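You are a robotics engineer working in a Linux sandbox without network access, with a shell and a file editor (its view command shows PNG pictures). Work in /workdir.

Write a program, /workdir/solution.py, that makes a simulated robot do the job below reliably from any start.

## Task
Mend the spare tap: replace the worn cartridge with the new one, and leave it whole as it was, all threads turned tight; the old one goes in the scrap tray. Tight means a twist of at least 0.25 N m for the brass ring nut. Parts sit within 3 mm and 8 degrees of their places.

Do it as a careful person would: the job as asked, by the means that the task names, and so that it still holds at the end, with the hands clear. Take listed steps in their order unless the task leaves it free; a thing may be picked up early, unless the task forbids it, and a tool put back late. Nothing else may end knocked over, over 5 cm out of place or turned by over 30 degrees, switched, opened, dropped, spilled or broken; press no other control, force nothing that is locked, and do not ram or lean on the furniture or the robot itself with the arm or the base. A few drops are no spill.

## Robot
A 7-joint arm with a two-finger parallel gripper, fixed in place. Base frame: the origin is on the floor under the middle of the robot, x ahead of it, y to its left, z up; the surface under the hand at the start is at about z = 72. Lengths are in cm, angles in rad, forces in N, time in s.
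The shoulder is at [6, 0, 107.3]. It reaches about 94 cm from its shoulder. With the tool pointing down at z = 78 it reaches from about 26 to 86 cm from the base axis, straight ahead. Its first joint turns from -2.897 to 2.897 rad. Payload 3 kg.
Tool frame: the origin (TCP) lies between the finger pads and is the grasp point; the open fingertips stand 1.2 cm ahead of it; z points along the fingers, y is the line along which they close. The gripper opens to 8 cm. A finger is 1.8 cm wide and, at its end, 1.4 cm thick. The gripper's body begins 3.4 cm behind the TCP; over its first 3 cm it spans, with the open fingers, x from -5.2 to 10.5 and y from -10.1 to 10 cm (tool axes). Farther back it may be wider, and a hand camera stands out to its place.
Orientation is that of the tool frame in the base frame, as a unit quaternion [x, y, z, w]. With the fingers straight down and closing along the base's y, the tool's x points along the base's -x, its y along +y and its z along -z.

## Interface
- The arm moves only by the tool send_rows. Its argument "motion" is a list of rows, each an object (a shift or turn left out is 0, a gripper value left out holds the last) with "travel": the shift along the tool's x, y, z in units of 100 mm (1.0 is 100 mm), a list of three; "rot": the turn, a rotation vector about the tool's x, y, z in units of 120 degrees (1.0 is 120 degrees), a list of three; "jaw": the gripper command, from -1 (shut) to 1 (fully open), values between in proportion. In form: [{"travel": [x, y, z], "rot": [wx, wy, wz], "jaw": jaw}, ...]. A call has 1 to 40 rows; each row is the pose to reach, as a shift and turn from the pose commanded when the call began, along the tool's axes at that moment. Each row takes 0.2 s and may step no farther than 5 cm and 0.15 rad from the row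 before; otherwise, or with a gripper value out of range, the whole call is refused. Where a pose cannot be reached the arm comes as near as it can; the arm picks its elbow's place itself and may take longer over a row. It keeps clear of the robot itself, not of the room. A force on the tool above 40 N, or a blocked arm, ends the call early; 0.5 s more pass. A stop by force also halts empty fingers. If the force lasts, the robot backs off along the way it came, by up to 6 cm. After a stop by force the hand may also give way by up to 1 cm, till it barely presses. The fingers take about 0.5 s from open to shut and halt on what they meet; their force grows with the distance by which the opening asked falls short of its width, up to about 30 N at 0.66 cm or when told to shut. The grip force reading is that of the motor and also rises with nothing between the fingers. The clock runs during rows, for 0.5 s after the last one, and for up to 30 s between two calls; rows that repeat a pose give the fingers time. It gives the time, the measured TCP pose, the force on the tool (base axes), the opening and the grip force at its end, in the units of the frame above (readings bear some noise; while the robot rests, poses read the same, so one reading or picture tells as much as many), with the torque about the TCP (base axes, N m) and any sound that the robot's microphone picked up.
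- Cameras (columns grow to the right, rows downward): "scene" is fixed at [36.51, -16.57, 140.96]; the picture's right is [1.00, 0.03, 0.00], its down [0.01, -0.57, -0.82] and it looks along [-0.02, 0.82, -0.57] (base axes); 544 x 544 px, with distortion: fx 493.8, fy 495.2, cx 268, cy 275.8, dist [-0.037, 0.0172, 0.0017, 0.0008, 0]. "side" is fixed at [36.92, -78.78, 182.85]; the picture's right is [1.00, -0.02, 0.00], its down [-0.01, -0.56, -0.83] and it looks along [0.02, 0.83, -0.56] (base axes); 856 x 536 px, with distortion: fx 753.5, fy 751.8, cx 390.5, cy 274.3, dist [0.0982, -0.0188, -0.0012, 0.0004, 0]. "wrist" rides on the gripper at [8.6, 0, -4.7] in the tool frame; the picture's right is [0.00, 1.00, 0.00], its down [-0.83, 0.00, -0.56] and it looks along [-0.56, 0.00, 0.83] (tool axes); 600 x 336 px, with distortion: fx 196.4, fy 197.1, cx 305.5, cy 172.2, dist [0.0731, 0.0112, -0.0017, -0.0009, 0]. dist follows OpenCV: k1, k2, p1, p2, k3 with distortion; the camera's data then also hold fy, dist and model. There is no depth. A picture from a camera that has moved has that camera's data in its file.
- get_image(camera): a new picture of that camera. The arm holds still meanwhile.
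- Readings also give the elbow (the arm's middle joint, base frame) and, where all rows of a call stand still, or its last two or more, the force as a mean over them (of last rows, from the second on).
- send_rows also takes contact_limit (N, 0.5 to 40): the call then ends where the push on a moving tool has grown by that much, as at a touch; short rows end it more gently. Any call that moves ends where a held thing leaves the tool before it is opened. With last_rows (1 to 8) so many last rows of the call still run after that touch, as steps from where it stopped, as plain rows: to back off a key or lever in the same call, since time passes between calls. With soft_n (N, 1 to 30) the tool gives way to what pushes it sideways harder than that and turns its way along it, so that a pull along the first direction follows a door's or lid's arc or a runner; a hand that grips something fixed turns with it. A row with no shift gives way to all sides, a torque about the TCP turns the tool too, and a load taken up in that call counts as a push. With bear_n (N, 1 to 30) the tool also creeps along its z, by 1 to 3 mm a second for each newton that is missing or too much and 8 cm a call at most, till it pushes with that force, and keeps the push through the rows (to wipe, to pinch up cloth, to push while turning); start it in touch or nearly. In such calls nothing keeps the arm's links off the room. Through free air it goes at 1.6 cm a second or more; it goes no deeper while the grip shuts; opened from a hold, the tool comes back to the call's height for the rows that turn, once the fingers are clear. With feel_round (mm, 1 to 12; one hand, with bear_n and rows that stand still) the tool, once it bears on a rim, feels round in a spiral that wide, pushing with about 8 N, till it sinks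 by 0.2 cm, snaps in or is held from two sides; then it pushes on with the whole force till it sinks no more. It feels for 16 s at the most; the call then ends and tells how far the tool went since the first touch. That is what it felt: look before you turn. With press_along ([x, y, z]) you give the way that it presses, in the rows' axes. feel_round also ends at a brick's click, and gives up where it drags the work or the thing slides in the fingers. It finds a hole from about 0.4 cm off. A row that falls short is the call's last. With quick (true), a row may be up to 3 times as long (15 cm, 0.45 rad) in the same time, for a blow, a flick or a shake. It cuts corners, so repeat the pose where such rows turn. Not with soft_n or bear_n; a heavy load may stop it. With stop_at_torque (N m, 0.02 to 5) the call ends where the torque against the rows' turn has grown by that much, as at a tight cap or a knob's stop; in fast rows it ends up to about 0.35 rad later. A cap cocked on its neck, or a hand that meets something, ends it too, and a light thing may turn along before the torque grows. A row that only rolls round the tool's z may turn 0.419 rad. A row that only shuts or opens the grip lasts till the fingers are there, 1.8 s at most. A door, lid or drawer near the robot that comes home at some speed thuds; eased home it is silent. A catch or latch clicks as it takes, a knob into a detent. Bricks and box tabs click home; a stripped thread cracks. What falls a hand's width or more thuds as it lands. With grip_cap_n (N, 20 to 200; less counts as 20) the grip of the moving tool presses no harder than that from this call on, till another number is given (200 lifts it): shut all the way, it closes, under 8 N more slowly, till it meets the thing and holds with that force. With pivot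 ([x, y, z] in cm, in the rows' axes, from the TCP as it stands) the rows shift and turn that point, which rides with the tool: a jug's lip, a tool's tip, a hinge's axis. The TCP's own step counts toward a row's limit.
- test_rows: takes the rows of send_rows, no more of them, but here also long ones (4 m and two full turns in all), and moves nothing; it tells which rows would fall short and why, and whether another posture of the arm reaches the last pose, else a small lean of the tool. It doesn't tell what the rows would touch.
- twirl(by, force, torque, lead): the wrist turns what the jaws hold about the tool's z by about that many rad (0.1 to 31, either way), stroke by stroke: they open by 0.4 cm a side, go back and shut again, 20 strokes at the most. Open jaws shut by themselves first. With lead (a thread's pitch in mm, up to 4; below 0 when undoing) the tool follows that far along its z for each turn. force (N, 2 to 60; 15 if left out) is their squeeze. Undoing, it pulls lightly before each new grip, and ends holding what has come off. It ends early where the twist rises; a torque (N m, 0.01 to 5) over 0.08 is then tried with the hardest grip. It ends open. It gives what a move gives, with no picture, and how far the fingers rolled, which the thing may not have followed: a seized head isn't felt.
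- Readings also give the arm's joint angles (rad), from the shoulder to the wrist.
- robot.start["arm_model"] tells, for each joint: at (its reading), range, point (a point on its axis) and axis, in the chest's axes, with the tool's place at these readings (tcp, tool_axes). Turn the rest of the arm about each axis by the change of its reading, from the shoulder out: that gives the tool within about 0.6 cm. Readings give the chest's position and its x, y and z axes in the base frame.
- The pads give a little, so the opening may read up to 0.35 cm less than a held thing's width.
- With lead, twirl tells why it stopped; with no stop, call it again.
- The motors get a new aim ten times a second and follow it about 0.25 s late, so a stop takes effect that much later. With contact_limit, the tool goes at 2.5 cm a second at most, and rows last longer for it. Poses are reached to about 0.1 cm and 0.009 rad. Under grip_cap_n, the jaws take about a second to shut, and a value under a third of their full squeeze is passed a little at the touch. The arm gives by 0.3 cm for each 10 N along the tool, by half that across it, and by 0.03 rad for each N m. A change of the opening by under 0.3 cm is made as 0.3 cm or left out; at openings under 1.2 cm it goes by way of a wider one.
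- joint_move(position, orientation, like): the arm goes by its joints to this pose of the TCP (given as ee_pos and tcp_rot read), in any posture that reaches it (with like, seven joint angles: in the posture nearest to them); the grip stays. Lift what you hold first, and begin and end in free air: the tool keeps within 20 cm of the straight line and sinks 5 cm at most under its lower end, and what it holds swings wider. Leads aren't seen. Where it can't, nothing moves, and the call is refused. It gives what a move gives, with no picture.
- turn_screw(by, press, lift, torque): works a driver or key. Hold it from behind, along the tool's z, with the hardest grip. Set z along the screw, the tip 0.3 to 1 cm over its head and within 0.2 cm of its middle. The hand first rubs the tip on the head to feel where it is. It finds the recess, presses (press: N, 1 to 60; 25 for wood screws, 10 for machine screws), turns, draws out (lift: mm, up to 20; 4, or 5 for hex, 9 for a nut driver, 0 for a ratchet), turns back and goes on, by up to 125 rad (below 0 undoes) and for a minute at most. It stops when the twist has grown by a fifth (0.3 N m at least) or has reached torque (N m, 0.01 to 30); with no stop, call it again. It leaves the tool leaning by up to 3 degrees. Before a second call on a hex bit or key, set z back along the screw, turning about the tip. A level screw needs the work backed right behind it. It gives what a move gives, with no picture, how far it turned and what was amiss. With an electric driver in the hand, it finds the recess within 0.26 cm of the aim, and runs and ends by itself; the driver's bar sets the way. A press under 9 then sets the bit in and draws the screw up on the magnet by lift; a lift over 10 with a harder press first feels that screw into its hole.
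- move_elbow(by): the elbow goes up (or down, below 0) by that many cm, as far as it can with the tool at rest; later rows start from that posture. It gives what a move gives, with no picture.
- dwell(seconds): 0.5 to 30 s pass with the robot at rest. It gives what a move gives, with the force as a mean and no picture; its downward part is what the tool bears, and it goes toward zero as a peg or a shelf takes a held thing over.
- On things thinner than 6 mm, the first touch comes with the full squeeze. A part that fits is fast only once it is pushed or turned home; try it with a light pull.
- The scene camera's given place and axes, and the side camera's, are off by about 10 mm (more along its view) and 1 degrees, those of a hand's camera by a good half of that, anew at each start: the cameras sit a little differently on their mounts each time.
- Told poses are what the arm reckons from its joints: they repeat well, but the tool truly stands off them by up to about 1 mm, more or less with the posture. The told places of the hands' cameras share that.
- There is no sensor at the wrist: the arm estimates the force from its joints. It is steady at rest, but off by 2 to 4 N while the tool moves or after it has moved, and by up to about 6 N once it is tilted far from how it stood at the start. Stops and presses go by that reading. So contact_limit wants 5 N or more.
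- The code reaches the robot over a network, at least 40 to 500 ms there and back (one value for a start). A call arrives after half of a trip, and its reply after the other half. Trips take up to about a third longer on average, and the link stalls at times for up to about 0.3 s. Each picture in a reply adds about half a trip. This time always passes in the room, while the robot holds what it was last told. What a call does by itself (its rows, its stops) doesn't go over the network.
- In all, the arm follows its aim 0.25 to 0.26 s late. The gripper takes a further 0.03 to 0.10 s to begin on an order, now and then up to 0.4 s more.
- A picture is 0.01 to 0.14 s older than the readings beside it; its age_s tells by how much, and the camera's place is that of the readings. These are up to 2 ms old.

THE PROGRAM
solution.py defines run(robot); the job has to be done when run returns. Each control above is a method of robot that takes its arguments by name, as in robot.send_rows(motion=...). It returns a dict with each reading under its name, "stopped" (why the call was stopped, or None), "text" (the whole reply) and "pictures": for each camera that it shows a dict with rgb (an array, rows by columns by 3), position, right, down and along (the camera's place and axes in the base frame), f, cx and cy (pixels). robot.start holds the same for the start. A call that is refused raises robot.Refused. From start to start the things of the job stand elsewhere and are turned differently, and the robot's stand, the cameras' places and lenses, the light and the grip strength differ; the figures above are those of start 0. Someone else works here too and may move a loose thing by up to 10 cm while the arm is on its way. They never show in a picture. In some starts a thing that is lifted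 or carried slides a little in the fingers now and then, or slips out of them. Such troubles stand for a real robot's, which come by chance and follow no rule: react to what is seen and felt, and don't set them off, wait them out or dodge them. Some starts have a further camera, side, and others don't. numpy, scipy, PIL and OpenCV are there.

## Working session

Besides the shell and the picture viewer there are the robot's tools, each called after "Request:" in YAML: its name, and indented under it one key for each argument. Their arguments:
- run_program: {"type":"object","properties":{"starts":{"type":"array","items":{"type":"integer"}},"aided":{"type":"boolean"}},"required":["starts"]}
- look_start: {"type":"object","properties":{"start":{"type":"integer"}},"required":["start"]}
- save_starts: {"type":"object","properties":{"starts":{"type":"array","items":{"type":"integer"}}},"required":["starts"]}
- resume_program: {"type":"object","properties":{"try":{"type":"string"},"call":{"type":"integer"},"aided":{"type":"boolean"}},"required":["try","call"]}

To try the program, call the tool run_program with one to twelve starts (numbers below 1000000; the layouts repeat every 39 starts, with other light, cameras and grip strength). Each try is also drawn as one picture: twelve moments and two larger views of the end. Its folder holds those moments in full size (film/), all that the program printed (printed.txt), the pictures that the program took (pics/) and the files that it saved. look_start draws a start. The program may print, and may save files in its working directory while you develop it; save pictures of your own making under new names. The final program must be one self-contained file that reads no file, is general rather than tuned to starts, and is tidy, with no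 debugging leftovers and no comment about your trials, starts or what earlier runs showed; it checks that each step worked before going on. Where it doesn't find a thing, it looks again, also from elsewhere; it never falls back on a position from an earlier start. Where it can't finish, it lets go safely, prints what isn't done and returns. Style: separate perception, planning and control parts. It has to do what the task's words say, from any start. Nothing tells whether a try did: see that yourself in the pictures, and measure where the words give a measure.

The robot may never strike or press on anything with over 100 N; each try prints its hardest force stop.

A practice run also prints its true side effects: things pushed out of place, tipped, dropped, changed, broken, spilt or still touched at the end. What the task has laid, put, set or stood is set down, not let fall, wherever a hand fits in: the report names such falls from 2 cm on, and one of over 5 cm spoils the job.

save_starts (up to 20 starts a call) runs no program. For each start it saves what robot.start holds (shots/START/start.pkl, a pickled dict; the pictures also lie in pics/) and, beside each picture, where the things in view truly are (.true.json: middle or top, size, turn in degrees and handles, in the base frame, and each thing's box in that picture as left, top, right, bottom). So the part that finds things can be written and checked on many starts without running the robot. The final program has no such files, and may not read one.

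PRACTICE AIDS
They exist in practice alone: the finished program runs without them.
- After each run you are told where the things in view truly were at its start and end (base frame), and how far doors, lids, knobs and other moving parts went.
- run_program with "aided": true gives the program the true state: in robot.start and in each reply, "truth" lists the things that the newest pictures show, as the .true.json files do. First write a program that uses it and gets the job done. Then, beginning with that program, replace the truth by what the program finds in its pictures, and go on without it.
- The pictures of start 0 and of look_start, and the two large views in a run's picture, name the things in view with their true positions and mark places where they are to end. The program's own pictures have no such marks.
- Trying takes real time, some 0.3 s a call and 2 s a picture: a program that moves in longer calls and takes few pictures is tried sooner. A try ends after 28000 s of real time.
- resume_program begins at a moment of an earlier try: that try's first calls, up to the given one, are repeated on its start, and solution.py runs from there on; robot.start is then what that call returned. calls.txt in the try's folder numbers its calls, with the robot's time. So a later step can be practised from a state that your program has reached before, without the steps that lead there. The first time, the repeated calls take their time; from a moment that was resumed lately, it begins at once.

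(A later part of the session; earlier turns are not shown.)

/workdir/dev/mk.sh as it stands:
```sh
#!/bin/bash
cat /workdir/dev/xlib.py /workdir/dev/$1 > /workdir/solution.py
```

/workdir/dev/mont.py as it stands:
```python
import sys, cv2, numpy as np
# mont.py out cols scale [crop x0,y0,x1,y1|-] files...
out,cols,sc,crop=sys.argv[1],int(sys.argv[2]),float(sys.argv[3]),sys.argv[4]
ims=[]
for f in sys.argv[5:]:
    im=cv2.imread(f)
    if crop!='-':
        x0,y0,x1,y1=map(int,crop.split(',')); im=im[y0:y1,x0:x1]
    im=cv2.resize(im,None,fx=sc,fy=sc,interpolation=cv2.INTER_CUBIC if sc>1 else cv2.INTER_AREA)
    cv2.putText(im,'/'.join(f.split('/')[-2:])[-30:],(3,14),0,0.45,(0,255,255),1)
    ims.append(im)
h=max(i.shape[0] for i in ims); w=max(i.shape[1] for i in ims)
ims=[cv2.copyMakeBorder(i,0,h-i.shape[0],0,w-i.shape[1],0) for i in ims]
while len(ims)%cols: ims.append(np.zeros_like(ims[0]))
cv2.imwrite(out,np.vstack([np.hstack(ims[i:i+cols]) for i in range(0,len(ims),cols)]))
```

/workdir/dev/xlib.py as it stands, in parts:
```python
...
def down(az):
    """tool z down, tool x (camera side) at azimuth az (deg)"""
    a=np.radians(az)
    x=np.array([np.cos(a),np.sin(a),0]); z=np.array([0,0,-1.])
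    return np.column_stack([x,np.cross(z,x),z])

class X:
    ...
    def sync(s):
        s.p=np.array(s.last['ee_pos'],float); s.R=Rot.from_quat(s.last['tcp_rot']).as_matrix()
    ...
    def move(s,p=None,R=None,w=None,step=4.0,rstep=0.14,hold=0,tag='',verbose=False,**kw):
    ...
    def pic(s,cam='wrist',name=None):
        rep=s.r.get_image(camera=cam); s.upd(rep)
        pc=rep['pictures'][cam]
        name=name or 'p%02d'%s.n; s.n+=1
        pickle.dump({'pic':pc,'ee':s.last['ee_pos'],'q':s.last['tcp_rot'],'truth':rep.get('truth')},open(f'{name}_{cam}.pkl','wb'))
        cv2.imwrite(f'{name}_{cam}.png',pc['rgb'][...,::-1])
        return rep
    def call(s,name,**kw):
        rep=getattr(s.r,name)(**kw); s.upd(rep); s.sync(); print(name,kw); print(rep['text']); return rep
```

View /workdir/v/m.png

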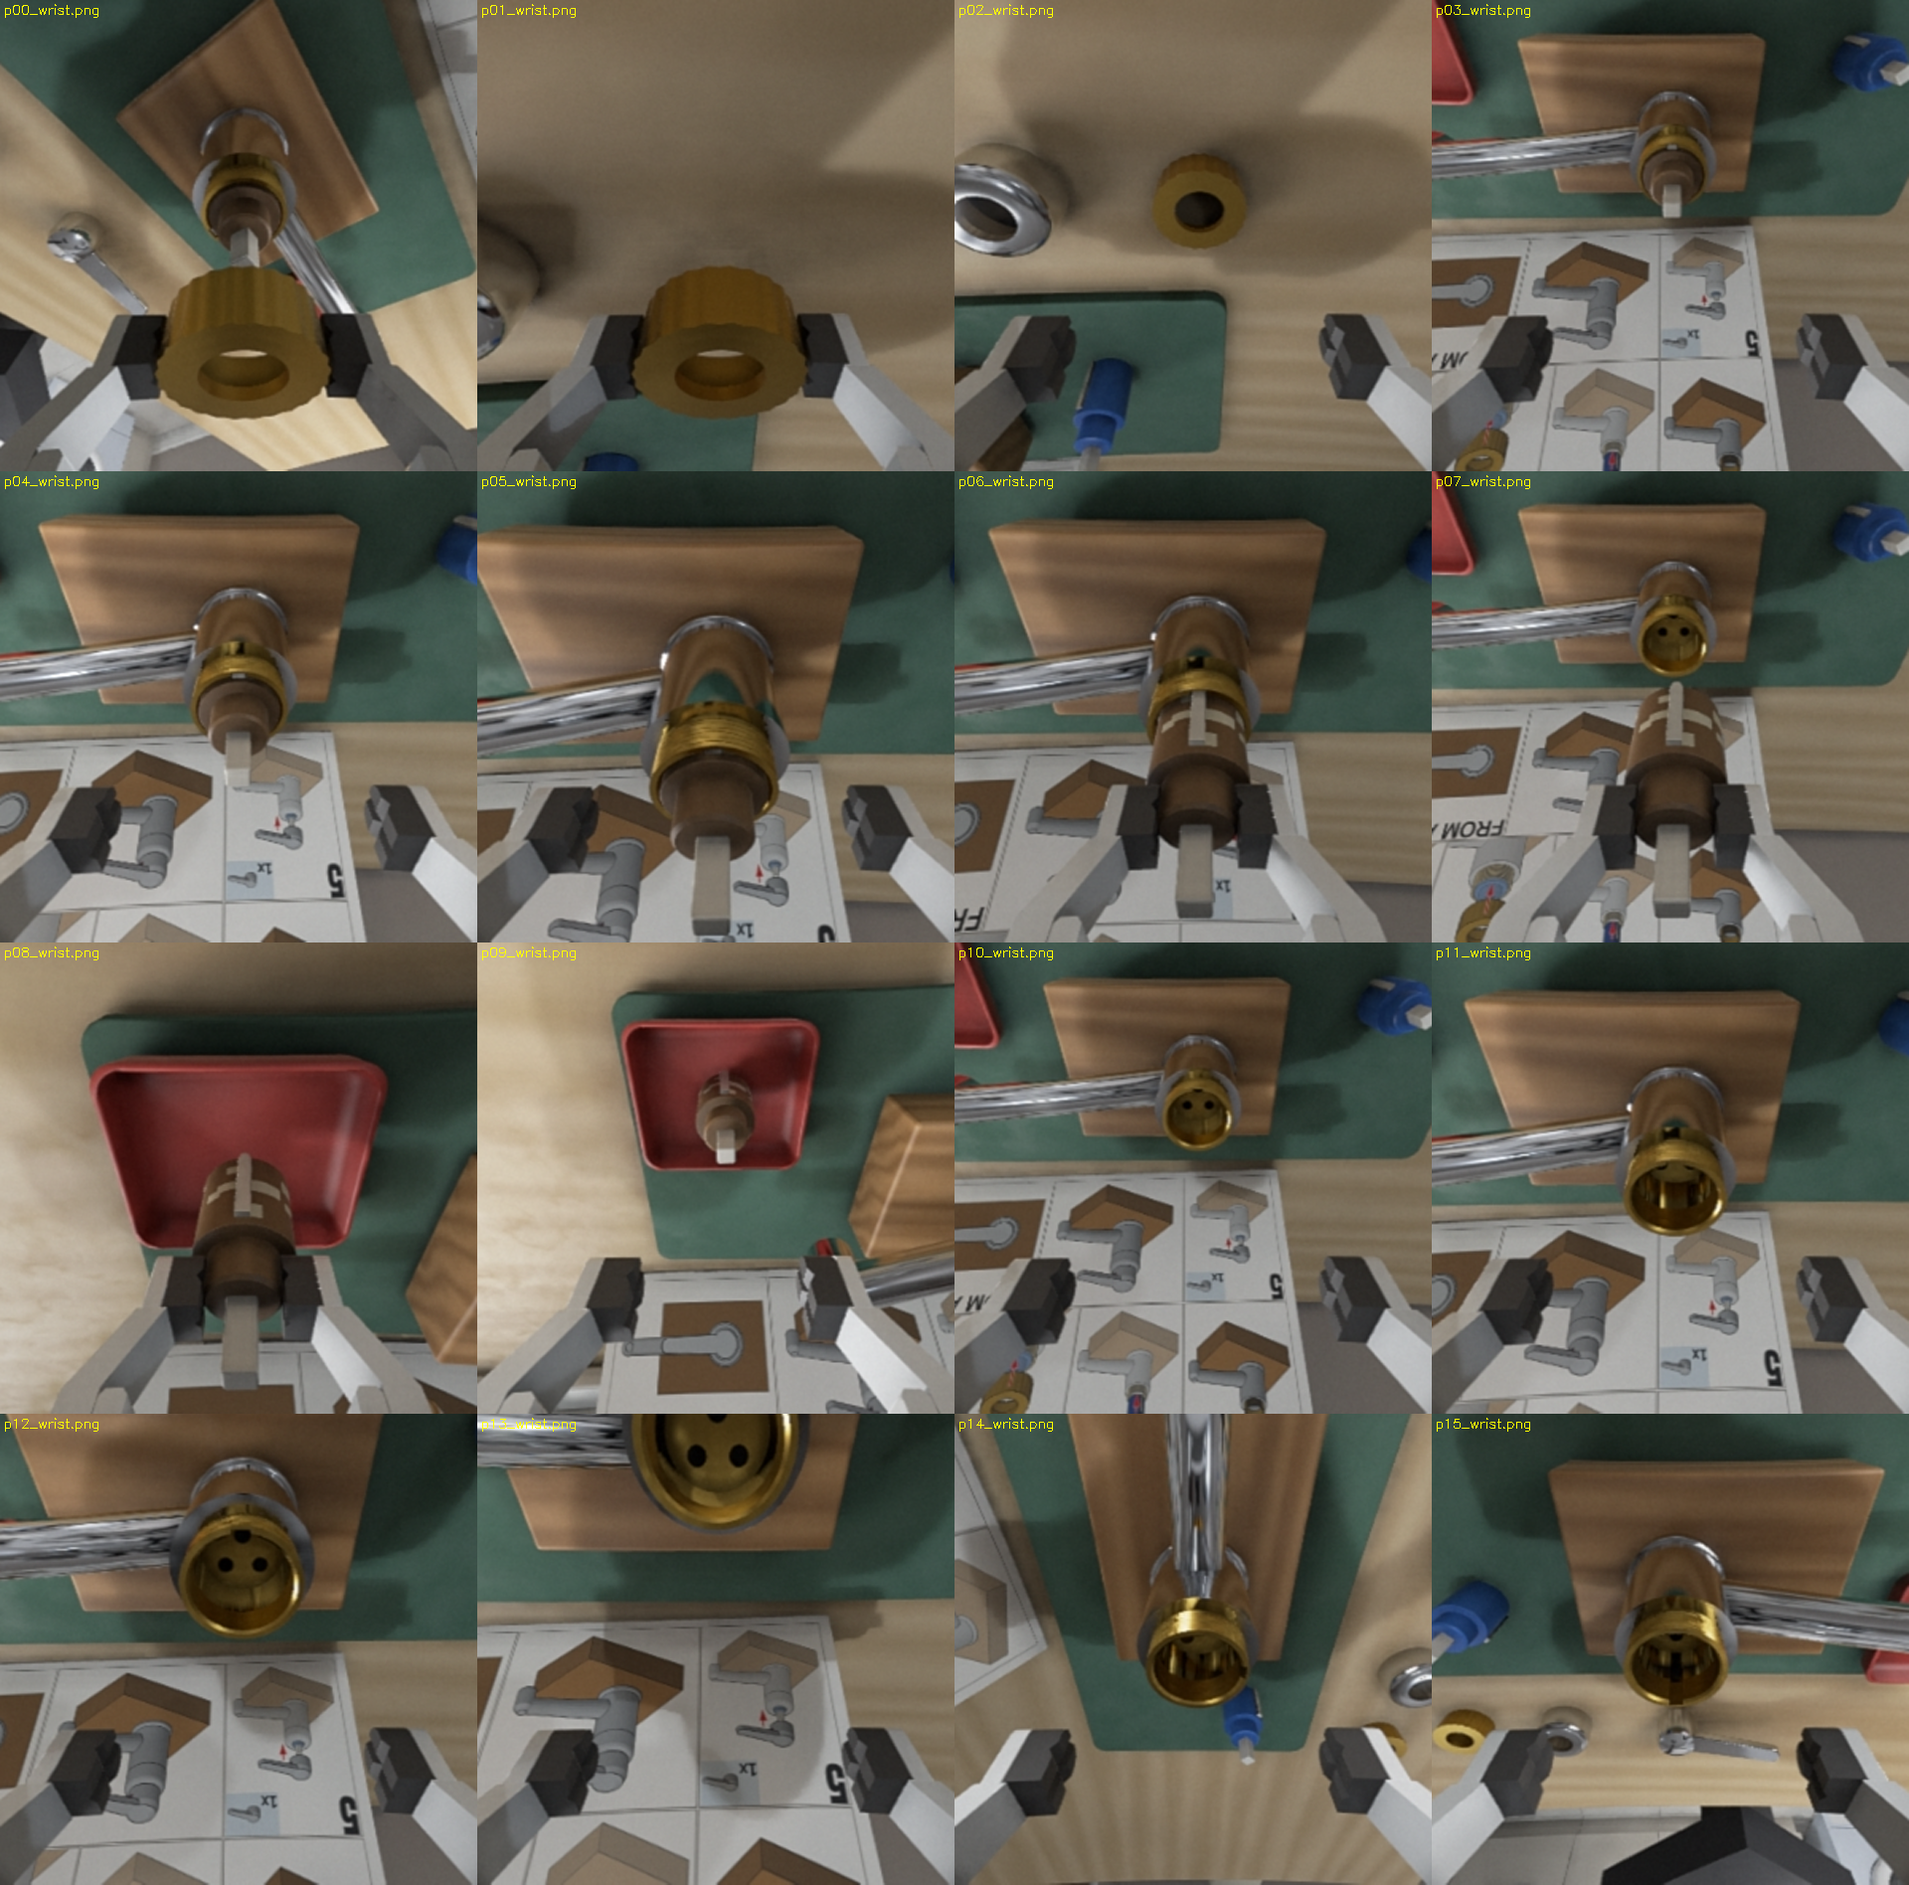

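```bash
cd /workdir/dev; cat > e5.py <<'E'
U=np.array([1,-1,0])/2**.5; V=np.array([1,1,0])/2**.5; Z=np.array([0,0,1.])
def fine(x,p,R=None,n=2):
    x.sync(); x.move(p,R,hold=1)
    for i in range(n):
        x.sync()
        if np.linalg.norm(x.p-p)<0.03: break
        x.move(p,R,hold=1,tag='  fix')
def run(robot):
    x=X(robot)
    c=np.array([40.7,60.5,0])
    P=lambda u,v,z: c+u*U+v*V+z*Z
    n=np.array([27.2,68.1,0])
    fine(x,n+97*Z,down(265),0); fine(x,n+84*Z,down(265),0); fine(x,n+78.1*Z,down(265)); x.pic()
    x.move(w=0,hold=4); x.pic()
    x.move(n+94*Z); fine(x,P(0,0,94),down(225)); x.pic(); print(x.truth['new cartridge'])
    fine(x,P(0,0,91.2),down(225)); x.pic()
    x.move(P(0,0,86.8),step=0.3,contact_limit=6,tag='insert'); x.pic(); print(x.truth['new cartridge'])
    x.move(x.p-0.3*Z,step=0.1,hold=2,tag='push'); x.pic(); print(x.truth['new cartridge'])
    x.move(w=8,hold=3); x.move(P(0,0,97)); x.pic(); print(x.truth['new cartridge'])
    n=np.array([11.0,62.1,0])
    fine(x,n+97*Z,down(225),0); fine(x,n+80*Z,down(225),0); fine(x,n+73.7*Z,down(225)); 
    x.move(w=0,hold=4); x.pic()
    x.move(n+94*Z); fine(x,P(0,0,94),down(225)); x.pic(); print(x.truth['brass ring nut'])
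    fine(x,P(0,0,89),down(225)); x.pic()
    x.move(P(0,0,85.8),step=0.3,contact_limit=6,tag='nut'); x.pic(); print(x.truth['brass ring nut'])
    x.call('twirl',by=31,force=20,lead=2,torque=0.35); x.pic(); print(x.truth['brass ring nut'])
E
./mk.sh e5.py
```

```text
(no output)
```

Request:
resume_program:
  try: "runs/006_start0"
  call: 117
  aided: true

```text
start 0: the program ran to its end; ended at 355 s after 44 calls; force stops 0; side effects: none; picture: runs/007_start0/film.png
truly, at the start (base frame, cm): new cartridge middle [27.2, 68.1, 76.5], turned -5.0 degrees; chrome dome middle [40.7, 60.5, 85.5], turned -45.0 degrees; chrome lever middle [43.5, 57.6, 89.0], turned -45.0 degrees; scrap tray top [51.6, 41.0, 73.4], turned -45.0 degrees
truly, at the end (base frame, cm): new cartridge middle [40.6, 60.4, 85.7], turned -46.0 degrees; brass ring nut middle [40.6, 60.5, 85.3], turned 23.0 degrees; chrome dome middle [18.0, 54.9, 73.3], turned -45.0 degrees; chrome lever middle [29.4, 43.4, 74.2], turned -45.0 degrees; worn cartridge middle [51.5, 41.2, 76.9], turned -44.0 degrees; scrap tray top [51.6, 41.0, 73.4], turned -45.0 degrees; spare tap middle [44.4, 56.8, 79.3], turned -45.0 degrees; green work board middle [42.1, 59.0, 72.5], turned -45.0 degrees; scrap tray middle [51.6, 41.0, 74.1], turned -45.0 degrees; tap leaflet middle [65.8, 69.1, 85.3], turned -43.0 degrees
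t 274.1 p [10.98, 62.09, 73.75] cmd [11.  62.1 73.7] az -135.1 F [1.4, 0.0, 1.7] T [-0.08, 0.16, 0.04] w 7.98 g 0.2 stop None
  fix t 275.2 p [11.01, 62.09, 73.64] cmd [11.  62.1 73.7] az -135.1 F [2.0, -0.1, 2.8] T [-0.03, 0.22, 0.03] w 7.98 g 0.1 stop None
 t 277.1 p [11.02, 62.14, 73.63] cmd [11.  62.1 73.7] az -135.1 F [0.7, -0.3, 1.7] T [-0.16, 0.07, 0.01] w 4.83 g 30.0 stop None
 t 279.1 p [11.04, 62.0, 93.93] cmd [11.  62.1 94. ] az -135.1 F [0.7, 1.0, 0.5] T [-0.11, -0.02, -0.19] w 4.83 g 29.6 stop None
 t 281.8 p [40.7, 60.56, 94.03] cmd [40.7 60.5 94. ] az -135.1 F [-0.2, 0.2, -0.4] T [-0.01, -0.12, -0.17] w 4.83 g 29.9 stop None
  fix t 282.8 p [40.68, 60.48, 94.03] cmd [40.7 60.5 94. ] az -135.1 F [-0.3, 0.2, -0.5] T [0.04, -0.08, -0.16] w 4.83 g 30.1 stop None
  fix t 283.9 p [40.67, 60.49, 94.0] cmd [40.7 60.5 94. ] az -134.6 F [0.3, 1.4, -0.4] T [-0.13, -0.04, -0.22] w 4.83 g 30.0 stop None
{'name': 'brass ring nut', 'centre': [40.7, 60.5, 93.3], 'size': [4.9, 4.9, 1.9], 'yaw': -44.0, 'tilt': 1, 'foot_top_z': [92.3, 94.3]}
 t 285.5 p [40.66, 60.57, 89.01] cmd [40.7 60.5 89. ] az -135.1 F [-0.1, 1.3, 0.9] T [-0.16, -0.05, -0.01] w 4.83 g 30.5 stop None
  fix t 286.5 p [40.8, 60.5, 88.97] cmd [40.7 60.5 89. ] az -135.1 F [-1.0, 1.0, 1.0] T [-0.16, -0.14, -0.01] w 4.83 g 30.7 stop None
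  fix t 287.6 p [40.64, 60.49, 89.06] cmd [40.7 60.5 89. ] az -135.1 F [0.5, 1.1, 0.0] T [-0.07, -0.03, -0.11] w 4.83 g 30.1 stop None
nut t 290.2 p [40.62, 60.52, 87.14] cmd [40.62 60.52 87.14] az -135.1 F [1.0, 0.3, 0.4] T [0.09, 0.13, -0.25] w 4.83 g 30.3 stop stopped in row 9: the force on the tool changed by as much as was asked; the commanded pose now lies on the row's line, as far along as the tool got
{'name': 'brass ring nut', 'centre': [40.6, 60.6, 86.5], 'size': [4.9, 4.9, 1.9], 'yaw': -45.0, 'tilt': 1, 'foot_top_z': [85.4, 87.5]}
twirl {'by': 31, 'force': 20, 'lead': 2, 'torque': 0.35}
time_s: 354.9
ee_pos: [40.66, 60.47, 86.56]
tcp_rot: [0.542, 0.84, -0.004, -0.005]
ft_force: [0.7, 1.3, 1.1]
mean force: [0.82, 0.92, 1.03]
wrist_torque: [-0.21, 0.02, -0.22]
gripper_width: 7.33
grasp_force: 0.0
joint angles: [1.246, 0.714, -0.237, 1.581, 0.216, 0.878, 2.072]
elbow: [16.38, 24.71, 125.89]
chest position: [0.02, 0.01, 107.29]
chest axes: [[1.0, 0.0, 0.0], [0.0, 1.0, 0.0], [0.0, 0.0, 1.0]]
fingers rolled: 17.628
strokes: 7
{'name': 'brass ring nut', 'centre': [40.6, 60.5, 85.3], 'size': [4.9, 4.9, 1.9], 'yaw': 23.0, 'tilt': 0, 'foot_top_z': [84.4, 86.3]}
```

```bash
cd /workdir/runs/007_start0; sed -n 1,30p printed.txt | cut -c1-170; tail -1 calls.txt; python3 /workdir/dev/mont.py /workdir/v/m.png 4 1.6 150,40,450,336 p0[0-6]_wrist.png p1[01]_wrist.png p0[89]_wrist.png
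```

```text
 t 243.4 p [27.24, 68.2, 97.14] cmd [27.2 68.1 97. ] az -95.1 F [0.2, 1.3, 0.3] T [-0.2, -0.05, -0.16] w 8.02 g 0.0 stop None
 t 245.0 p [27.15, 68.07, 83.95] cmd [27.2 68.1 84. ] az -95.2 F [1.5, -1.0, 3.1] T [0.13, 0.16, -0.02] w 8.02 g 0.0 stop None
 t 246.3 p [27.24, 68.15, 78.1] cmd [27.2 68.1 78.1] az -94.8 F [0.6, 1.3, 2.5] T [-0.1, 0.07, -0.02] w 8.02 g 0.1 stop None
  fix t 247.3 p [27.25, 68.15, 78.12] cmd [27.2 68.1 78.1] az -95.2 F [0.6, 0.9, 1.7] T [-0.12, 0.11, -0.1] w 8.02 g 0.1 stop None
  fix t 248.4 p [27.12, 68.03, 78.09] cmd [27.2 68.1 78.1] az -94.6 F [1.8, 1.7, 1.0] T [-0.19, 0.26, -0.15] w 8.02 g 0.0 stop None
 t 250.7 p [27.13, 68.04, 78.12] cmd [27.2 68.1 78.1] az -94.8 F [1.3, 2.0, 1.1] T [-0.29, 0.17, -0.1] w 2.36 g 29.9 stop None
 t 252.5 p [27.25, 68.08, 94.0] cmd [27.2 68.1 94. ] az -94.8 F [0.3, 0.7, 0.1] T [-0.14, 0.0, -0.11] w 2.36 g 30.2 stop None
 t 254.6 p [40.61, 60.47, 94.04] cmd [40.7 60.5 94. ] az -134.8 F [0.3, 2.4, 2.5] T [-0.28, -0.03, -0.08] w 2.36 g 29.4 stop None
  fix t 255.6 p [40.7, 60.47, 94.03] cmd [40.7 60.5 94. ] az -135.3 F [-0.5, 1.6, 2.3] T [-0.21, -0.16, -0.08] w 2.36 g 30.0 stop None
  fix t 256.7 p [40.72, 60.51, 94.03] cmd [40.7 60.5 94. ] az -134.8 F [0.6, 0.2, 1.2] T [-0.1, 0.09, -0.21] w 2.36 g 30.0 stop None
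{'name': 'new cartridge', 'centre': [40.8, 60.6, 92.4], 'size': [3.5, 3.7, 6.9], 'yaw': -45.0, 'tilt': 1, 'foot_top_z': [88.9, 95.9]}
 t 258.0 p [40.71, 60.55, 91.19] cmd [40.7 60.5 91.2] az -135.3 F [0.2, 1.3, 1.0] T [-0.2, 0.01, -0.16] w 2.36 g 29.8 stop None
  fix t 259.0 p [40.7, 60.44, 91.18] cmd [40.7 60.5 91.2] az -134.8 F [0.7, 1.1, 0.4] T [-0.14, 0.09, -0.16] w 2.36 g 30.3 stop None
  fix t 260.1 p [40.69, 60.53, 91.17] cmd [40.7 60.5 91.2] az -134.8 F [0.2, 0.1, 0.2] T [-0.07, 0.03, -0.18] w 2.36 g 29.8 stop None
insert t 261.8 p [40.67, 60.54, 90.64] cmd [40.67 60.54 90.64] az -134.8 F [-0.5, 0.6, 2.2] T [-0.32, 0.1, -0.2] w 2.36 g 29.6 stop stopped in row 4: the force on the too
{'name': 'new cartridge', 'centre': [40.7, 60.6, 89.0], 'size': [3.5, 3.7, 6.9], 'yaw': -45.0, 'tilt': 2, 'foot_top_z': [85.5, 92.5]}
push t 263.7 p [40.62, 60.51, 90.57] cmd [40.67 60.54 90.34] az -134.8 F [-1.2, -0.4, 5.5] T [-0.3, 0.14, -0.19] w 2.36 g 30.0 stop None
{'name': 'new cartridge', 'centre': [40.7, 60.6, 88.9], 'size': [3.5, 3.7, 6.9], 'yaw': -45.0, 'tilt': 2, 'foot_top_z': [85.4, 92.4]}
 t 266.2 p [40.6, 60.5, 90.56] cmd [40.67 60.54 90.34] az -134.8 F [0.0, 1.5, 1.9] T [-0.29, 0.11, -0.2] w 7.98 g 0.1 stop None
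 t 267.3 p [40.74, 60.44, 96.98] cmd [40.7 60.5 97. ] az -134.8 F [0.4, 1.2, 0.5] T [-0.12, 0.11, -0.18] w 7.98 g 0.1 stop None
{'name': 'new cartridge', 'centre': [40.6, 60.4, 85.7], 'size': [3.5, 3.7, 6.9], 'yaw': -44.0, 'tilt': 0, 'foot_top_z': [82.2, 89.1]}
 t 270.0 p [10.94, 62.2, 97.15] cmd [11.  62.1 97. ] az -135.0 F [0.7, 0.6, 2.0] T [-0.22, 0.04, -0.27] w 7.98 g 0.0 stop None
 t 271.8 p [10.96, 62.13, 79.97] cmd [11.  62.1 80. ] az -135.0 F [0.8, 2.0, 1.6] T [-0.28, 0.09, -0.08] w 7.98 g 0.1 stop None
 t 273.1 p [10.98, 62.1, 73.74] cmd [11.  62.1 73.7] az -135.1 F [1.5, 0.1, 1.7] T [-0.08, 0.17, 0.04] w 7.98 g 0.0 stop None
  fix t 274.1 p [10.98, 62.09, 73.75] cmd [11.  62.1 73.7] az -135.1 F [1.4, 0.0, 1.7] T [-0.08, 0.16, 0.04] w 7.98 g 0.2 stop None
  fix t 275.2 p [11.01, 62.09, 73.64] cmd [11.  62.1 73.7] az -135.1 F [2.0, -0.1, 2.8] T [-0.03, 0.22, 0.03] w 7.98 g 0.1 stop None
 t 277.1 p [11.02, 62.14, 73.63] cmd [11.  62.1 73.7] az -135.1 F [0.7, -0.3, 1.7] T [-0.16, 0.07, 0.01] w 4.83 g 30.0 stop None
 t 279.1 p [11.04, 62.0, 93.93] cmd [11.  62.1 94. ] az -135.1 F [0.7, 1.0, 0.5] T [-0.11, -0.02, -0.19] w 4.83 g 29.6 stop None
 t 281.8 p [40.7, 60.56, 94.03] cmd [40.7 60.5 94. ] az -135.1 F [-0.2, 0.2, -0.4] T [-0.01, -0.12, -0.17] w 4.83 g 29.9 stop None
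  fix t 282.8 p [40.68, 60.48, 94.03] cmd [40.7 60.5 94. ] az -135.1 F [-0.3, 0.2, -0.5] T [0.04, -0.08, -0.16] w 4.83 g 30.1 stop None
161 355.1 s get_image
```

View /workdir/v/m.png

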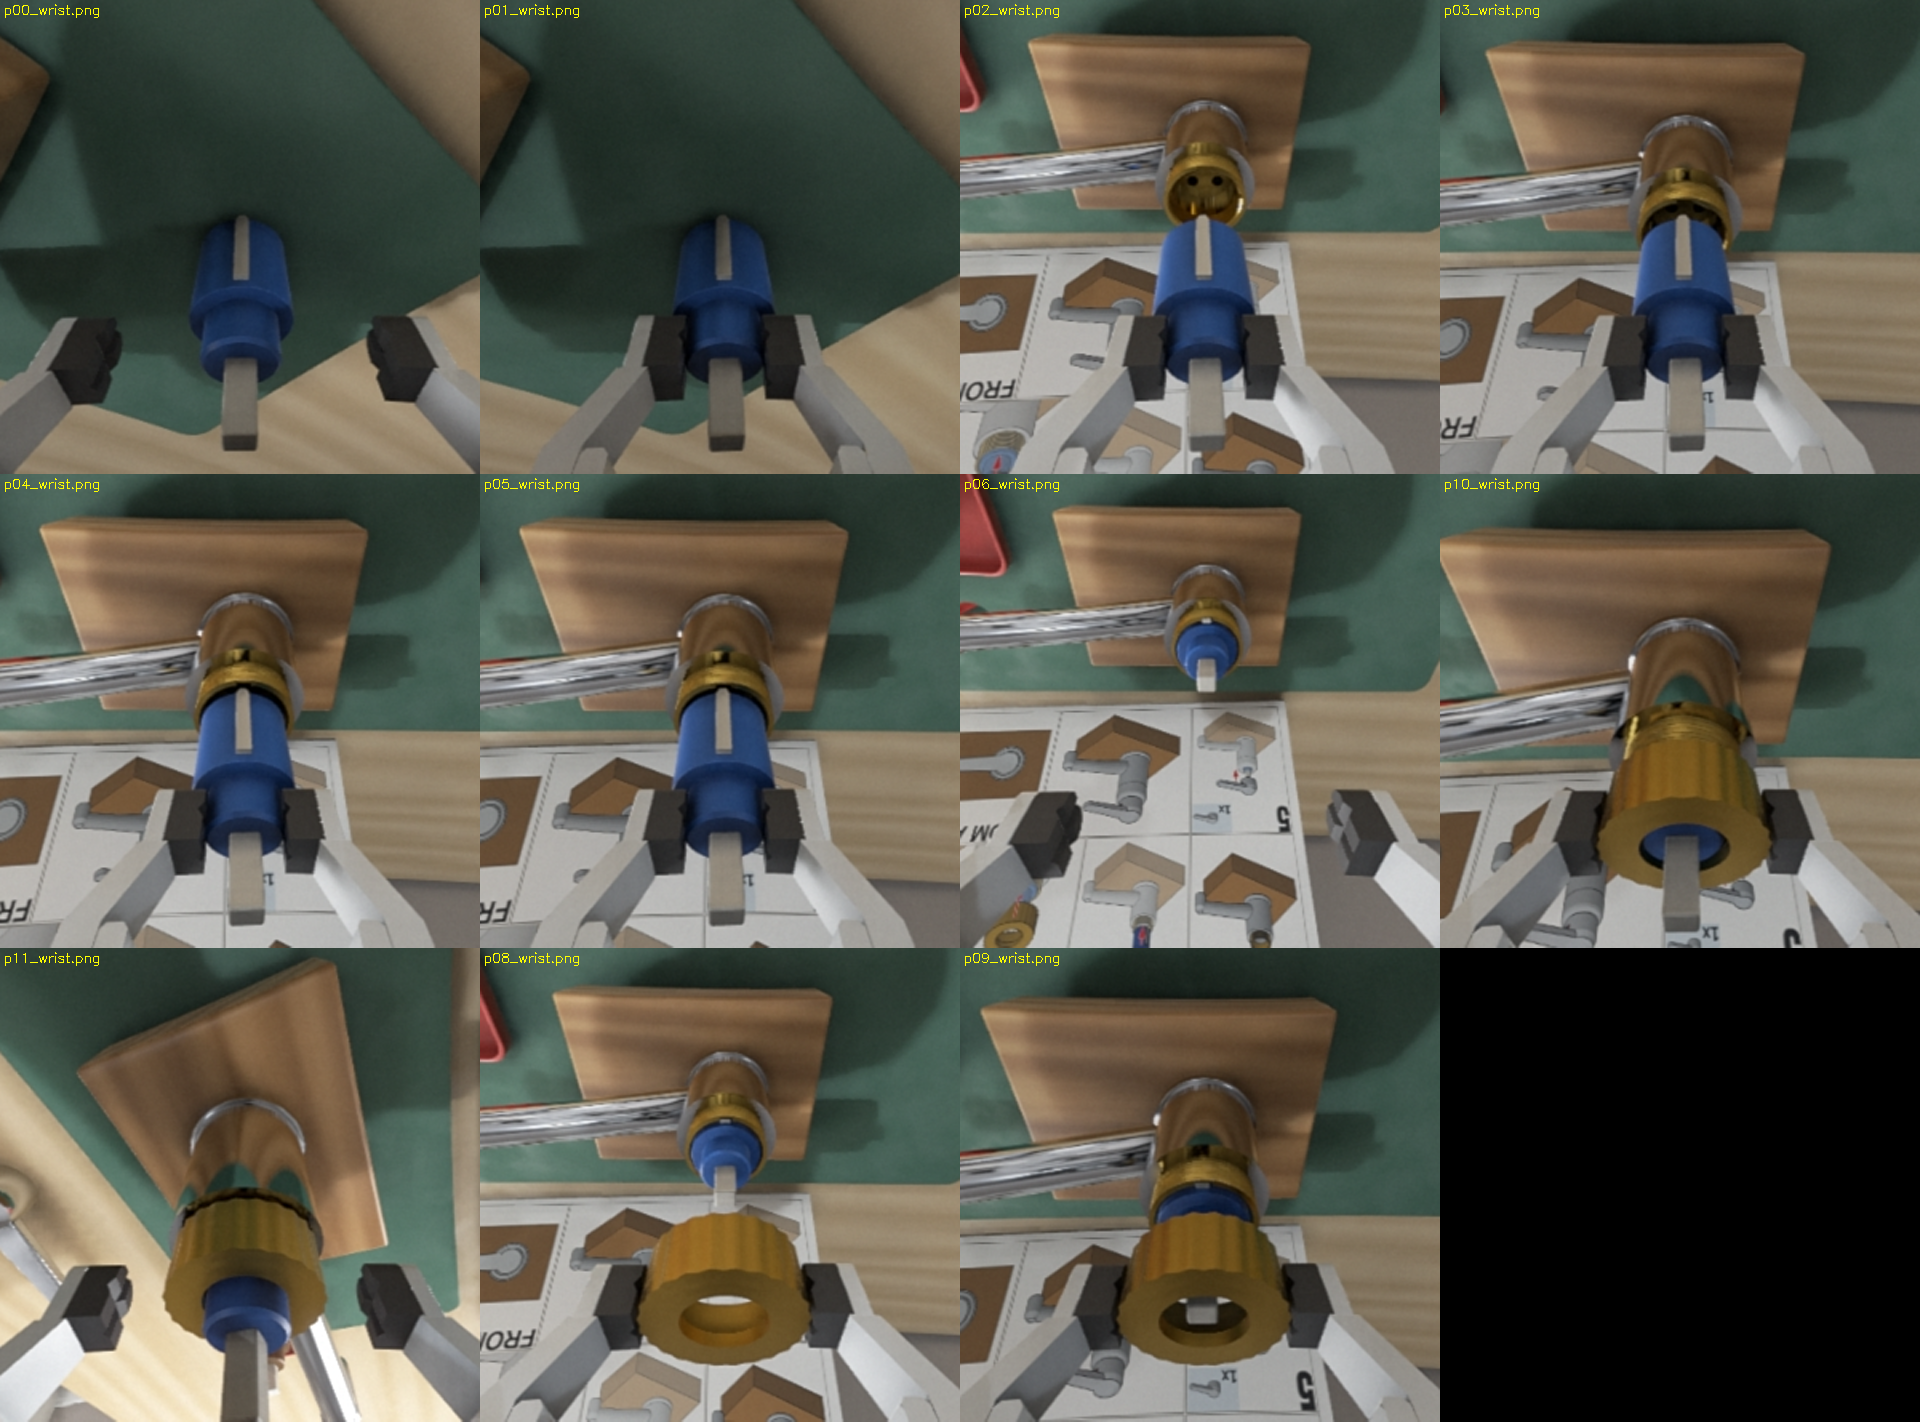

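```bash
cd /workdir/dev; cat > e6.py <<'E'
U=np.array([1,-1,0])/2**.5; V=np.array([1,1,0])/2**.5; Z=np.array([0,0,1.])
def fine(x,p,R=None,n=0):
    x.sync(); x.move(p,R,hold=1)
def run(robot):
    x=X(robot)
    c=np.array([40.65,60.45,0])
    P=lambda u,v,z: c+u*U+v*V+z*Z
    x.move(P(0,0,86.0),hold=1)
    r=x.call('twirl',by=10,force=20,lead=2,torque=0.35); print(r['stopped']); x.pic(); print(x.truth['brass ring nut'])
    r=x.call('twirl',by=3,force=30,lead=2,torque=0.35); print(r['stopped']); x.pic(); print(x.truth['brass ring nut'])
    x.move(w=8,hold=2); x.move(P(0,0,97)); x.move(P(0,0,97),down(170)); x.move(P(0,0,97),down(225))
    n=np.array([18.0,54.9,0])
    fine(x,n+97*Z,down(225),0); fine(x,n+80*Z,down(225),0); fine(x,n+73.9*Z,down(225)); 
    x.move(w=0,hold=4); x.pic()
    x.move(n+94*Z); fine(x,P(0,0,94),down(225)); x.pic(); print(x.truth['chrome dome'])
    fine(x,P(0,0,89),down(225)); x.pic()
    x.move(P(0,0,85.8),step=0.3,contact_limit=6,tag='dome'); x.pic(); print(x.truth['chrome dome'])
    for i in range(6):
        x.move(x.p-0.15*Z,step=0.1,hold=2,tag='push'); print(x.truth['chrome dome']['foot_top_z'])
    x.move(w=8,hold=3); x.move(P(0,0,97)); x.pic(); print(x.truth['chrome dome'])
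    n=np.array([29.4,43.4,0])-4.05*U
    fine(x,n+97*Z,down(135),0); fine(x,n+82*Z,down(135),0); x.pic(); fine(x,n+74.3*Z,down(135)); 
    x.move(w=0,hold=4); x.pic()
    x.move(n+96*Z); fine(x,P(0,0,96),down(135)); x.pic(); print(x.truth['chrome lever'])
    fine(x,P(0,0,92.2),down(135)); x.pic()
    x.move(P(0,0,88.8),step=0.3,contact_limit=6,tag='lever'); x.pic(); print(x.truth['chrome lever'])
    for i in range(6):
        x.move(x.p-0.15*Z,step=0.1,hold=2,tag='push'); print(x.truth['chrome lever']['foot_top_z'])
    x.move(w=8,hold=3); x.move(P(0,0,100)); x.pic(); print(x.truth['chrome lever'])
E
./mk.sh e6.py
```

```text
(no output)
```

Request:
resume_program:
  try: "runs/007_start0"
  call: 161
  aided: true

```text
start 0: the program ran to its end; ended at 470 s after 52 calls; force stops 0; side effects: none; picture: runs/008_start0/film.png
truly, at the start (base frame, cm): new cartridge middle [27.2, 68.1, 76.5], turned -5.0 degrees; chrome dome middle [40.7, 60.5, 85.5], turned -45.0 degrees; chrome lever middle [43.5, 57.6, 89.0], turned -45.0 degrees; scrap tray top [51.6, 41.0, 73.4], turned -45.0 degrees
truly, at the end (base frame, cm): new cartridge middle [40.6, 60.4, 85.7], turned -46.0 degrees; brass ring nut middle [40.6, 60.5, 85.2], turned -171.0 degrees; chrome dome middle [40.6, 60.5, 85.6], turned -45.0 degrees; chrome lever middle [35.4, 76.8, 74.5], turned 55.0 degrees; worn cartridge middle [51.5, 41.2, 76.9], turned -44.0 degrees; scrap tray top [51.6, 41.0, 73.4], turned -45.0 degrees; spare tap middle [44.3, 56.8, 79.3], turned -45.0 degrees; green work board middle [42.1, 59.0, 72.5], turned -45.0 degrees; tap leaflet middle [65.8, 69.1, 85.3], turned -43.0 degrees; scrap tray middle [51.6, 41.0, 74.1], turned -45.0 degrees
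[26.52, 46.27, 74.43] cmd [26.536 46.264 74.3  ] az 135.3 F [0.3, 0.4, 1.6] T [-0.06, 0.12, -0.02] w 8.02 g 0.0 stop None
 t 448.0 p [26.52, 46.27, 74.35] cmd [26.536 46.264 74.3  ] az 135.2 F [-0.3, 1.1, 0.7] T [-0.23, 0.01, -0.02] w 0.3 g 31.0 stop None
 t 450.1 p [26.52, 46.18, 96.05] cmd [26.536 46.264 96.   ] az 135.3 F [1.0, 2.0, -1.0] T [-0.25, 0.09, -0.11] w 0.3 g 29.7 stop None
 t 452.1 p [40.68, 60.52, 95.96] cmd [40.65 60.45 96.  ] az 134.8 F [1.7, 0.2, -0.7] T [-0.17, 0.1, -0.19] w 0.3 g 29.6 stop None
{'name': 'chrome lever', 'centre': [37.2, 63.8, 95.8], 'size': [12.5, 4.4, 4.3], 'yaw': -43.0, 'tilt': 0, 'foot_top_z': [93.6, 98.0]}
 t 453.4 p [40.67, 60.45, 92.18] cmd [40.65 60.45 92.2 ] az 135.3 F [0.5, 1.5, 0.0] T [-0.23, 0.1, 0.06] w 0.27 g 30.5 stop None
lever t 456.1 p [40.68, 60.45, 90.35] cmd [40.68 60.45 90.35] az 135.3 F [0.0, 1.1, 2.5] T [-0.12, -0.19, -0.11] w 0.27 g 30.1 stop stopped in row 9: the force on the tool changed by as much as was asked; the commanded pose now lies on the row's line, as far along as the tool got
{'name': 'chrome lever', 'centre': [37.2, 63.7, 90.1], 'size': [12.5, 4.4, 4.3], 'yaw': -43.0, 'tilt': 1, 'foot_top_z': [87.9, 92.4]}
push t 457.8 p [40.68, 60.45, 90.34] cmd [40.68 60.45 90.2 ] az 135.3 F [0.2, 1.3, 4.8] T [-0.11, -0.18, -0.11] w 0.27 g 30.1 stop None
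[87.9, 92.4]
push t 459.3 p [40.68, 60.45, 90.33] cmd [40.68 60.45 90.05] az 135.3 F [-0.6, 0.0, 8.3] T [-0.14, -0.19, -0.11] w 0.27 g 30.1 stop None
[87.8, 92.4]
push t 460.7 p [40.69, 60.46, 90.32] cmd [40.68 60.45 89.9 ] az 135.3 F [-1.1, -0.6, 10.0] T [-0.14, -0.18, -0.11] w 0.27 g 29.8 stop None
[87.8, 92.4]
push t 462.2 p [40.69, 60.47, 90.31] cmd [40.68 60.45 89.75] az 135.3 F [-1.4, -1.2, 11.7] T [-0.15, -0.17, -0.11] w 0.27 g 29.5 stop None
[87.8, 92.4]
push t 463.6 p [40.69, 60.48, 90.3] cmd [40.68 60.45 89.6 ] az 135.2 F [-0.6, -2.0, 14.9] T [-0.17, -0.19, -0.1] w 0.27 g 30.3 stop None
[87.7, 92.4]
push t 465.2 p [40.71, 60.5, 90.3] cmd [40.68 60.45 89.45] az 135.2 F [-2.4, -3.0, 16.7] T [-0.19, -0.15, -0.13] w 0.27 g 30.6 stop None
[87.7, 92.4]
 t 468.4 p [40.68, 60.46, 90.34] cmd [40.68 60.45 89.45] az 135.3 F [0.0, 1.4, 2.2] T [-0.1, -0.17, -0.03] w 7.98 g 0.1 stop None
 t 469.6 p [40.59, 60.42, 99.97] cmd [ 40.65  60.45 100.  ] az 135.2 F [0.2, -0.5, -0.2] T [0.06, 0.04, -0.03] w 7.98 g 0.0 stop None
{'name': 'chrome lever', 'centre': [35.4, 76.8, 74.5], 'size': [12.5, 4.4, 4.3], 'yaw': 55.0, 'tilt': 176, 'foot_top_z': [71.9, 77.2]}
```

```bash
cd /workdir/runs/008_start0; grep -v -E "^(joint|elbow|chest|tcp_rot|ft_f|wrist_t|gripper_w|grasp_f|mean)" printed.txt | head -52 | cut -c1-190; python3 /workdir/dev/mont.py /workdir/v/m.png 4 0.8 - p0[2-9]_wrist.png p1*_wrist.png
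```

```text
 t 356.2 p [40.66, 60.39, 85.93] cmd [40.65 60.45 86.  ] az 114.2 F [1.0, 1.4, 2.2] T [-0.11, 0.06, -0.12] w 7.33 g 0.1 stop None
twirl {'by': 10, 'force': 20, 'lead': 2, 'torque': 0.35}
time_s: 390.8
ee_pos: [40.64, 60.48, 85.92]
fingers rolled: 3.211
strokes: 4
stopped: the twist at the wrist rose to the torque asked for
the twist at the wrist rose to the torque asked for
{'name': 'brass ring nut', 'centre': [40.6, 60.5, 85.2], 'size': [4.9, 4.9, 1.9], 'yaw': -168.0, 'tilt': 0, 'foot_top_z': [84.3, 86.2]}
twirl {'by': 3, 'force': 30, 'lead': 2, 'torque': 0.35}
time_s: 402.6
ee_pos: [40.6, 60.54, 85.9]
fingers rolled: 0.0
strokes: 2
stopped: the twist at the wrist rose to the torque asked for
the twist at the wrist rose to the torque asked for
{'name': 'brass ring nut', 'centre': [40.6, 60.5, 85.2], 'size': [4.9, 4.9, 1.9], 'yaw': -171.0, 'tilt': 0, 'foot_top_z': [84.3, 86.2]}
 t 404.3 p [40.59, 60.54, 85.9] cmd [40.6  60.54 85.9 ] az -96.2 F [0.5, 0.8, 0.4] T [-0.14, -0.14, -0.19] w 7.98 g 0.0 stop None
 t 405.5 p [40.67, 60.39, 97.0] cmd [40.65 60.45 97.  ] az -96.2 F [0.2, 1.4, -0.3] T [-0.07, 0.06, -0.14] w 7.98 g 0.1 stop None
 t 408.6 p [40.71, 60.45, 97.01] cmd [40.65 60.45 97.  ] az 170.0 F [2.0, 0.8, 0.8] T [0.01, 0.17, -0.01] w 7.98 g 0.0 stop None
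 t 410.6 p [40.7, 60.4, 97.02] cmd [40.65 60.45 97.  ] az -134.5 F [1.1, 2.0, 0.9] T [-0.21, 0.02, 0.02] w 7.98 g 0.0 stop None
 t 412.7 p [17.96, 55.04, 97.05] cmd [18.  54.9 97. ] az -135.6 F [1.4, 0.8, 0.4] T [-0.13, 0.04, -0.26] w 7.98 g 0.0 stop None
 t 414.5 p [18.02, 54.91, 79.99] cmd [18.  54.9 80. ] az -134.9 F [0.7, 0.1, 0.4] T [-0.11, 0.11, -0.12] w 7.98 g 0.1 stop None
 t 415.8 p [17.96, 54.94, 73.91] cmd [18.  54.9 73.9] az -135.0 F [0.5, 0.8, 0.9] T [-0.19, 0.01, 0.04] w 7.98 g 0.0 stop None
 t 417.6 p [17.96, 54.94, 73.91] cmd [18.  54.9 73.9] az -135.0 F [0.6, 0.7, 0.9] T [-0.17, 0.03, 0.04] w 5.43 g 30.2 stop None
 t 419.7 p [18.02, 54.85, 93.99] cmd [18.  54.9 94. ] az -135.0 F [0.5, 1.4, -2.0] T [-0.35, -0.01, -0.12] w 5.43 g 30.2 stop None
 t 421.9 p [40.62, 60.52, 94.0] cmd [40.65 60.45 94.  ] az -135.0 F [0.3, 1.9, 0.7] T [-0.29, 0.06, -0.08] w 5.43 g 30.2 stop None
{'name': 'chrome dome', 'centre': [40.6, 60.5, 93.4], 'size': [5.5, 5.5, 2.6], 'yaw': -45.0, 'tilt': 0, 'foot_top_z': [92.1, 94.7]}
 t 423.4 p [40.61, 60.51, 89.0] cmd [40.65 60.45 89.  ] az -134.9 F [1.7, 0.3, 0.0] T [0.01, 0.28, -0.06] w 5.43 g 29.8 stop None
dome t 426.6 p [40.61, 60.53, 86.22] cmd [40.61 60.53 86.22] az -134.9 F [0.9, -0.2, 2.5] T [0.06, 0.06, -0.21] w 5.43 g 29.8 stop stopped in row 11: the force on the tool changed by as much
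{'name': 'chrome dome', 'centre': [40.6, 60.5, 85.6], 'size': [5.5, 5.5, 2.6], 'yaw': -45.0, 'tilt': 0, 'foot_top_z': [84.3, 87.0]}
push t 428.3 p [40.62, 60.48, 86.21] cmd [40.61 60.53 86.07] az -134.9 F [0.9, 0.6, 4.4] T [0.01, 0.07, -0.21] w 5.43 g 30.5 stop None
[84.3, 86.9]
push t 429.8 p [40.64, 60.5, 86.2] cmd [40.61 60.53 85.92] az -134.9 F [0.3, -0.3, 7.8] T [0.0, 0.07, -0.21] w 5.43 g 29.8 stop None
[84.3, 86.9]
push t 431.2 p [40.66, 60.54, 86.2] cmd [40.61 60.53 85.77] az -134.9 F [0.1, -0.7, 9.6] T [-0.01, 0.08, -0.2] w 5.43 g 29.7 stop None
[84.3, 86.9]
push t 432.7 p [40.66, 60.54, 86.19] cmd [40.61 60.53 85.62] az -134.9 F [-0.6, -0.4, 12.9] T [-0.04, 0.07, -0.23] w 5.43 g 30.3 stop None
[84.3, 86.9]
push t 434.1 p [40.67, 60.55, 86.18] cmd [40.61 60.53 85.47] az -134.9 F [-1.1, -1.0, 14.7] T [-0.03, 0.07, -0.21] w 5.43 g 30.4 stop None
[84.3, 86.9]
push t 435.6 p [40.67, 60.56, 86.17] cmd [40.61 60.53 85.32] az -134.9 F [-1.9, -2.5, 18.3] T [-0.07, 0.08, -0.22] w 5.43 g 30.1 stop None
[84.3, 86.9]
 t 438.1 p [40.66, 60.53, 86.22] cmd [40.61 60.53 85.32] az -134.9 F [0.4, 0.8, 1.7] T [-0.03, 0.08, -0.25] w 8.02 g 0.1 stop None
 t 439.3 p [40.66, 60.38, 96.98] cmd [40.65 60.45 97.  ] az -134.8 F [1.1, 1.5, -0.1] T [-0.26, 0.02, -0.09] w 8.02 g 0.1 stop None
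{'name': 'chrome dome', 'centre': [40.6, 60.5, 85.6], 'size': [5.5, 5.5, 2.6], 'yaw': -45.0, 'tilt': 0, 'foot_top_z': [84.3, 86.9]}
 t 442.8 p [26.51, 46.31, 97.11] cmd [26.536 46.264 97.   ] az 134.8 F [1.8, 1.3, 2.1] T [-0.09, 0.19, 0.03] w 8.02 g 0.1 stop None
 t 444.5 p [26.61, 46.23, 81.91] cmd [26.536 46.264 82.   ] az 134.8 F [0.0, -0.3, 1.2] T [-0.01, -0.01, -0.09] w 8.02 g 0.1 stop None
 t 445.9 p [26.52, 46.27, 74.43] cmd [26.536 46.264 74.3  ] az 135.3 F [0.3, 0.4, 1.6] T [-0.06, 0.12, -0.02] w 8.02 g 0.0 stop None
 t 448.0 p [26.52, 46.27, 74.35] cmd [26.536 46.264 74.3  ] az 135.2 F [-0.3, 1.1, 0.7] T [-0.23, 0.01, -0.02] w 0.3 g 31.0 stop None
 t 450.1 p [26.52, 46.18, 96.05] cmd [26.536 46.264 96.   ] az 135.3 F [1.0, 2.0, -1.0] T [-0.25, 0.09, -0.11] w 0.3 g 29.7 stop None
 t 452.1 p [40.68, 60.52, 95.96] cmd [40.65 60.45 96.  ] az 134.8 F [1.7, 0.2, -0.7] T [-0.17, 0.1, -0.19] w 0.3 g 29.6 stop None
```

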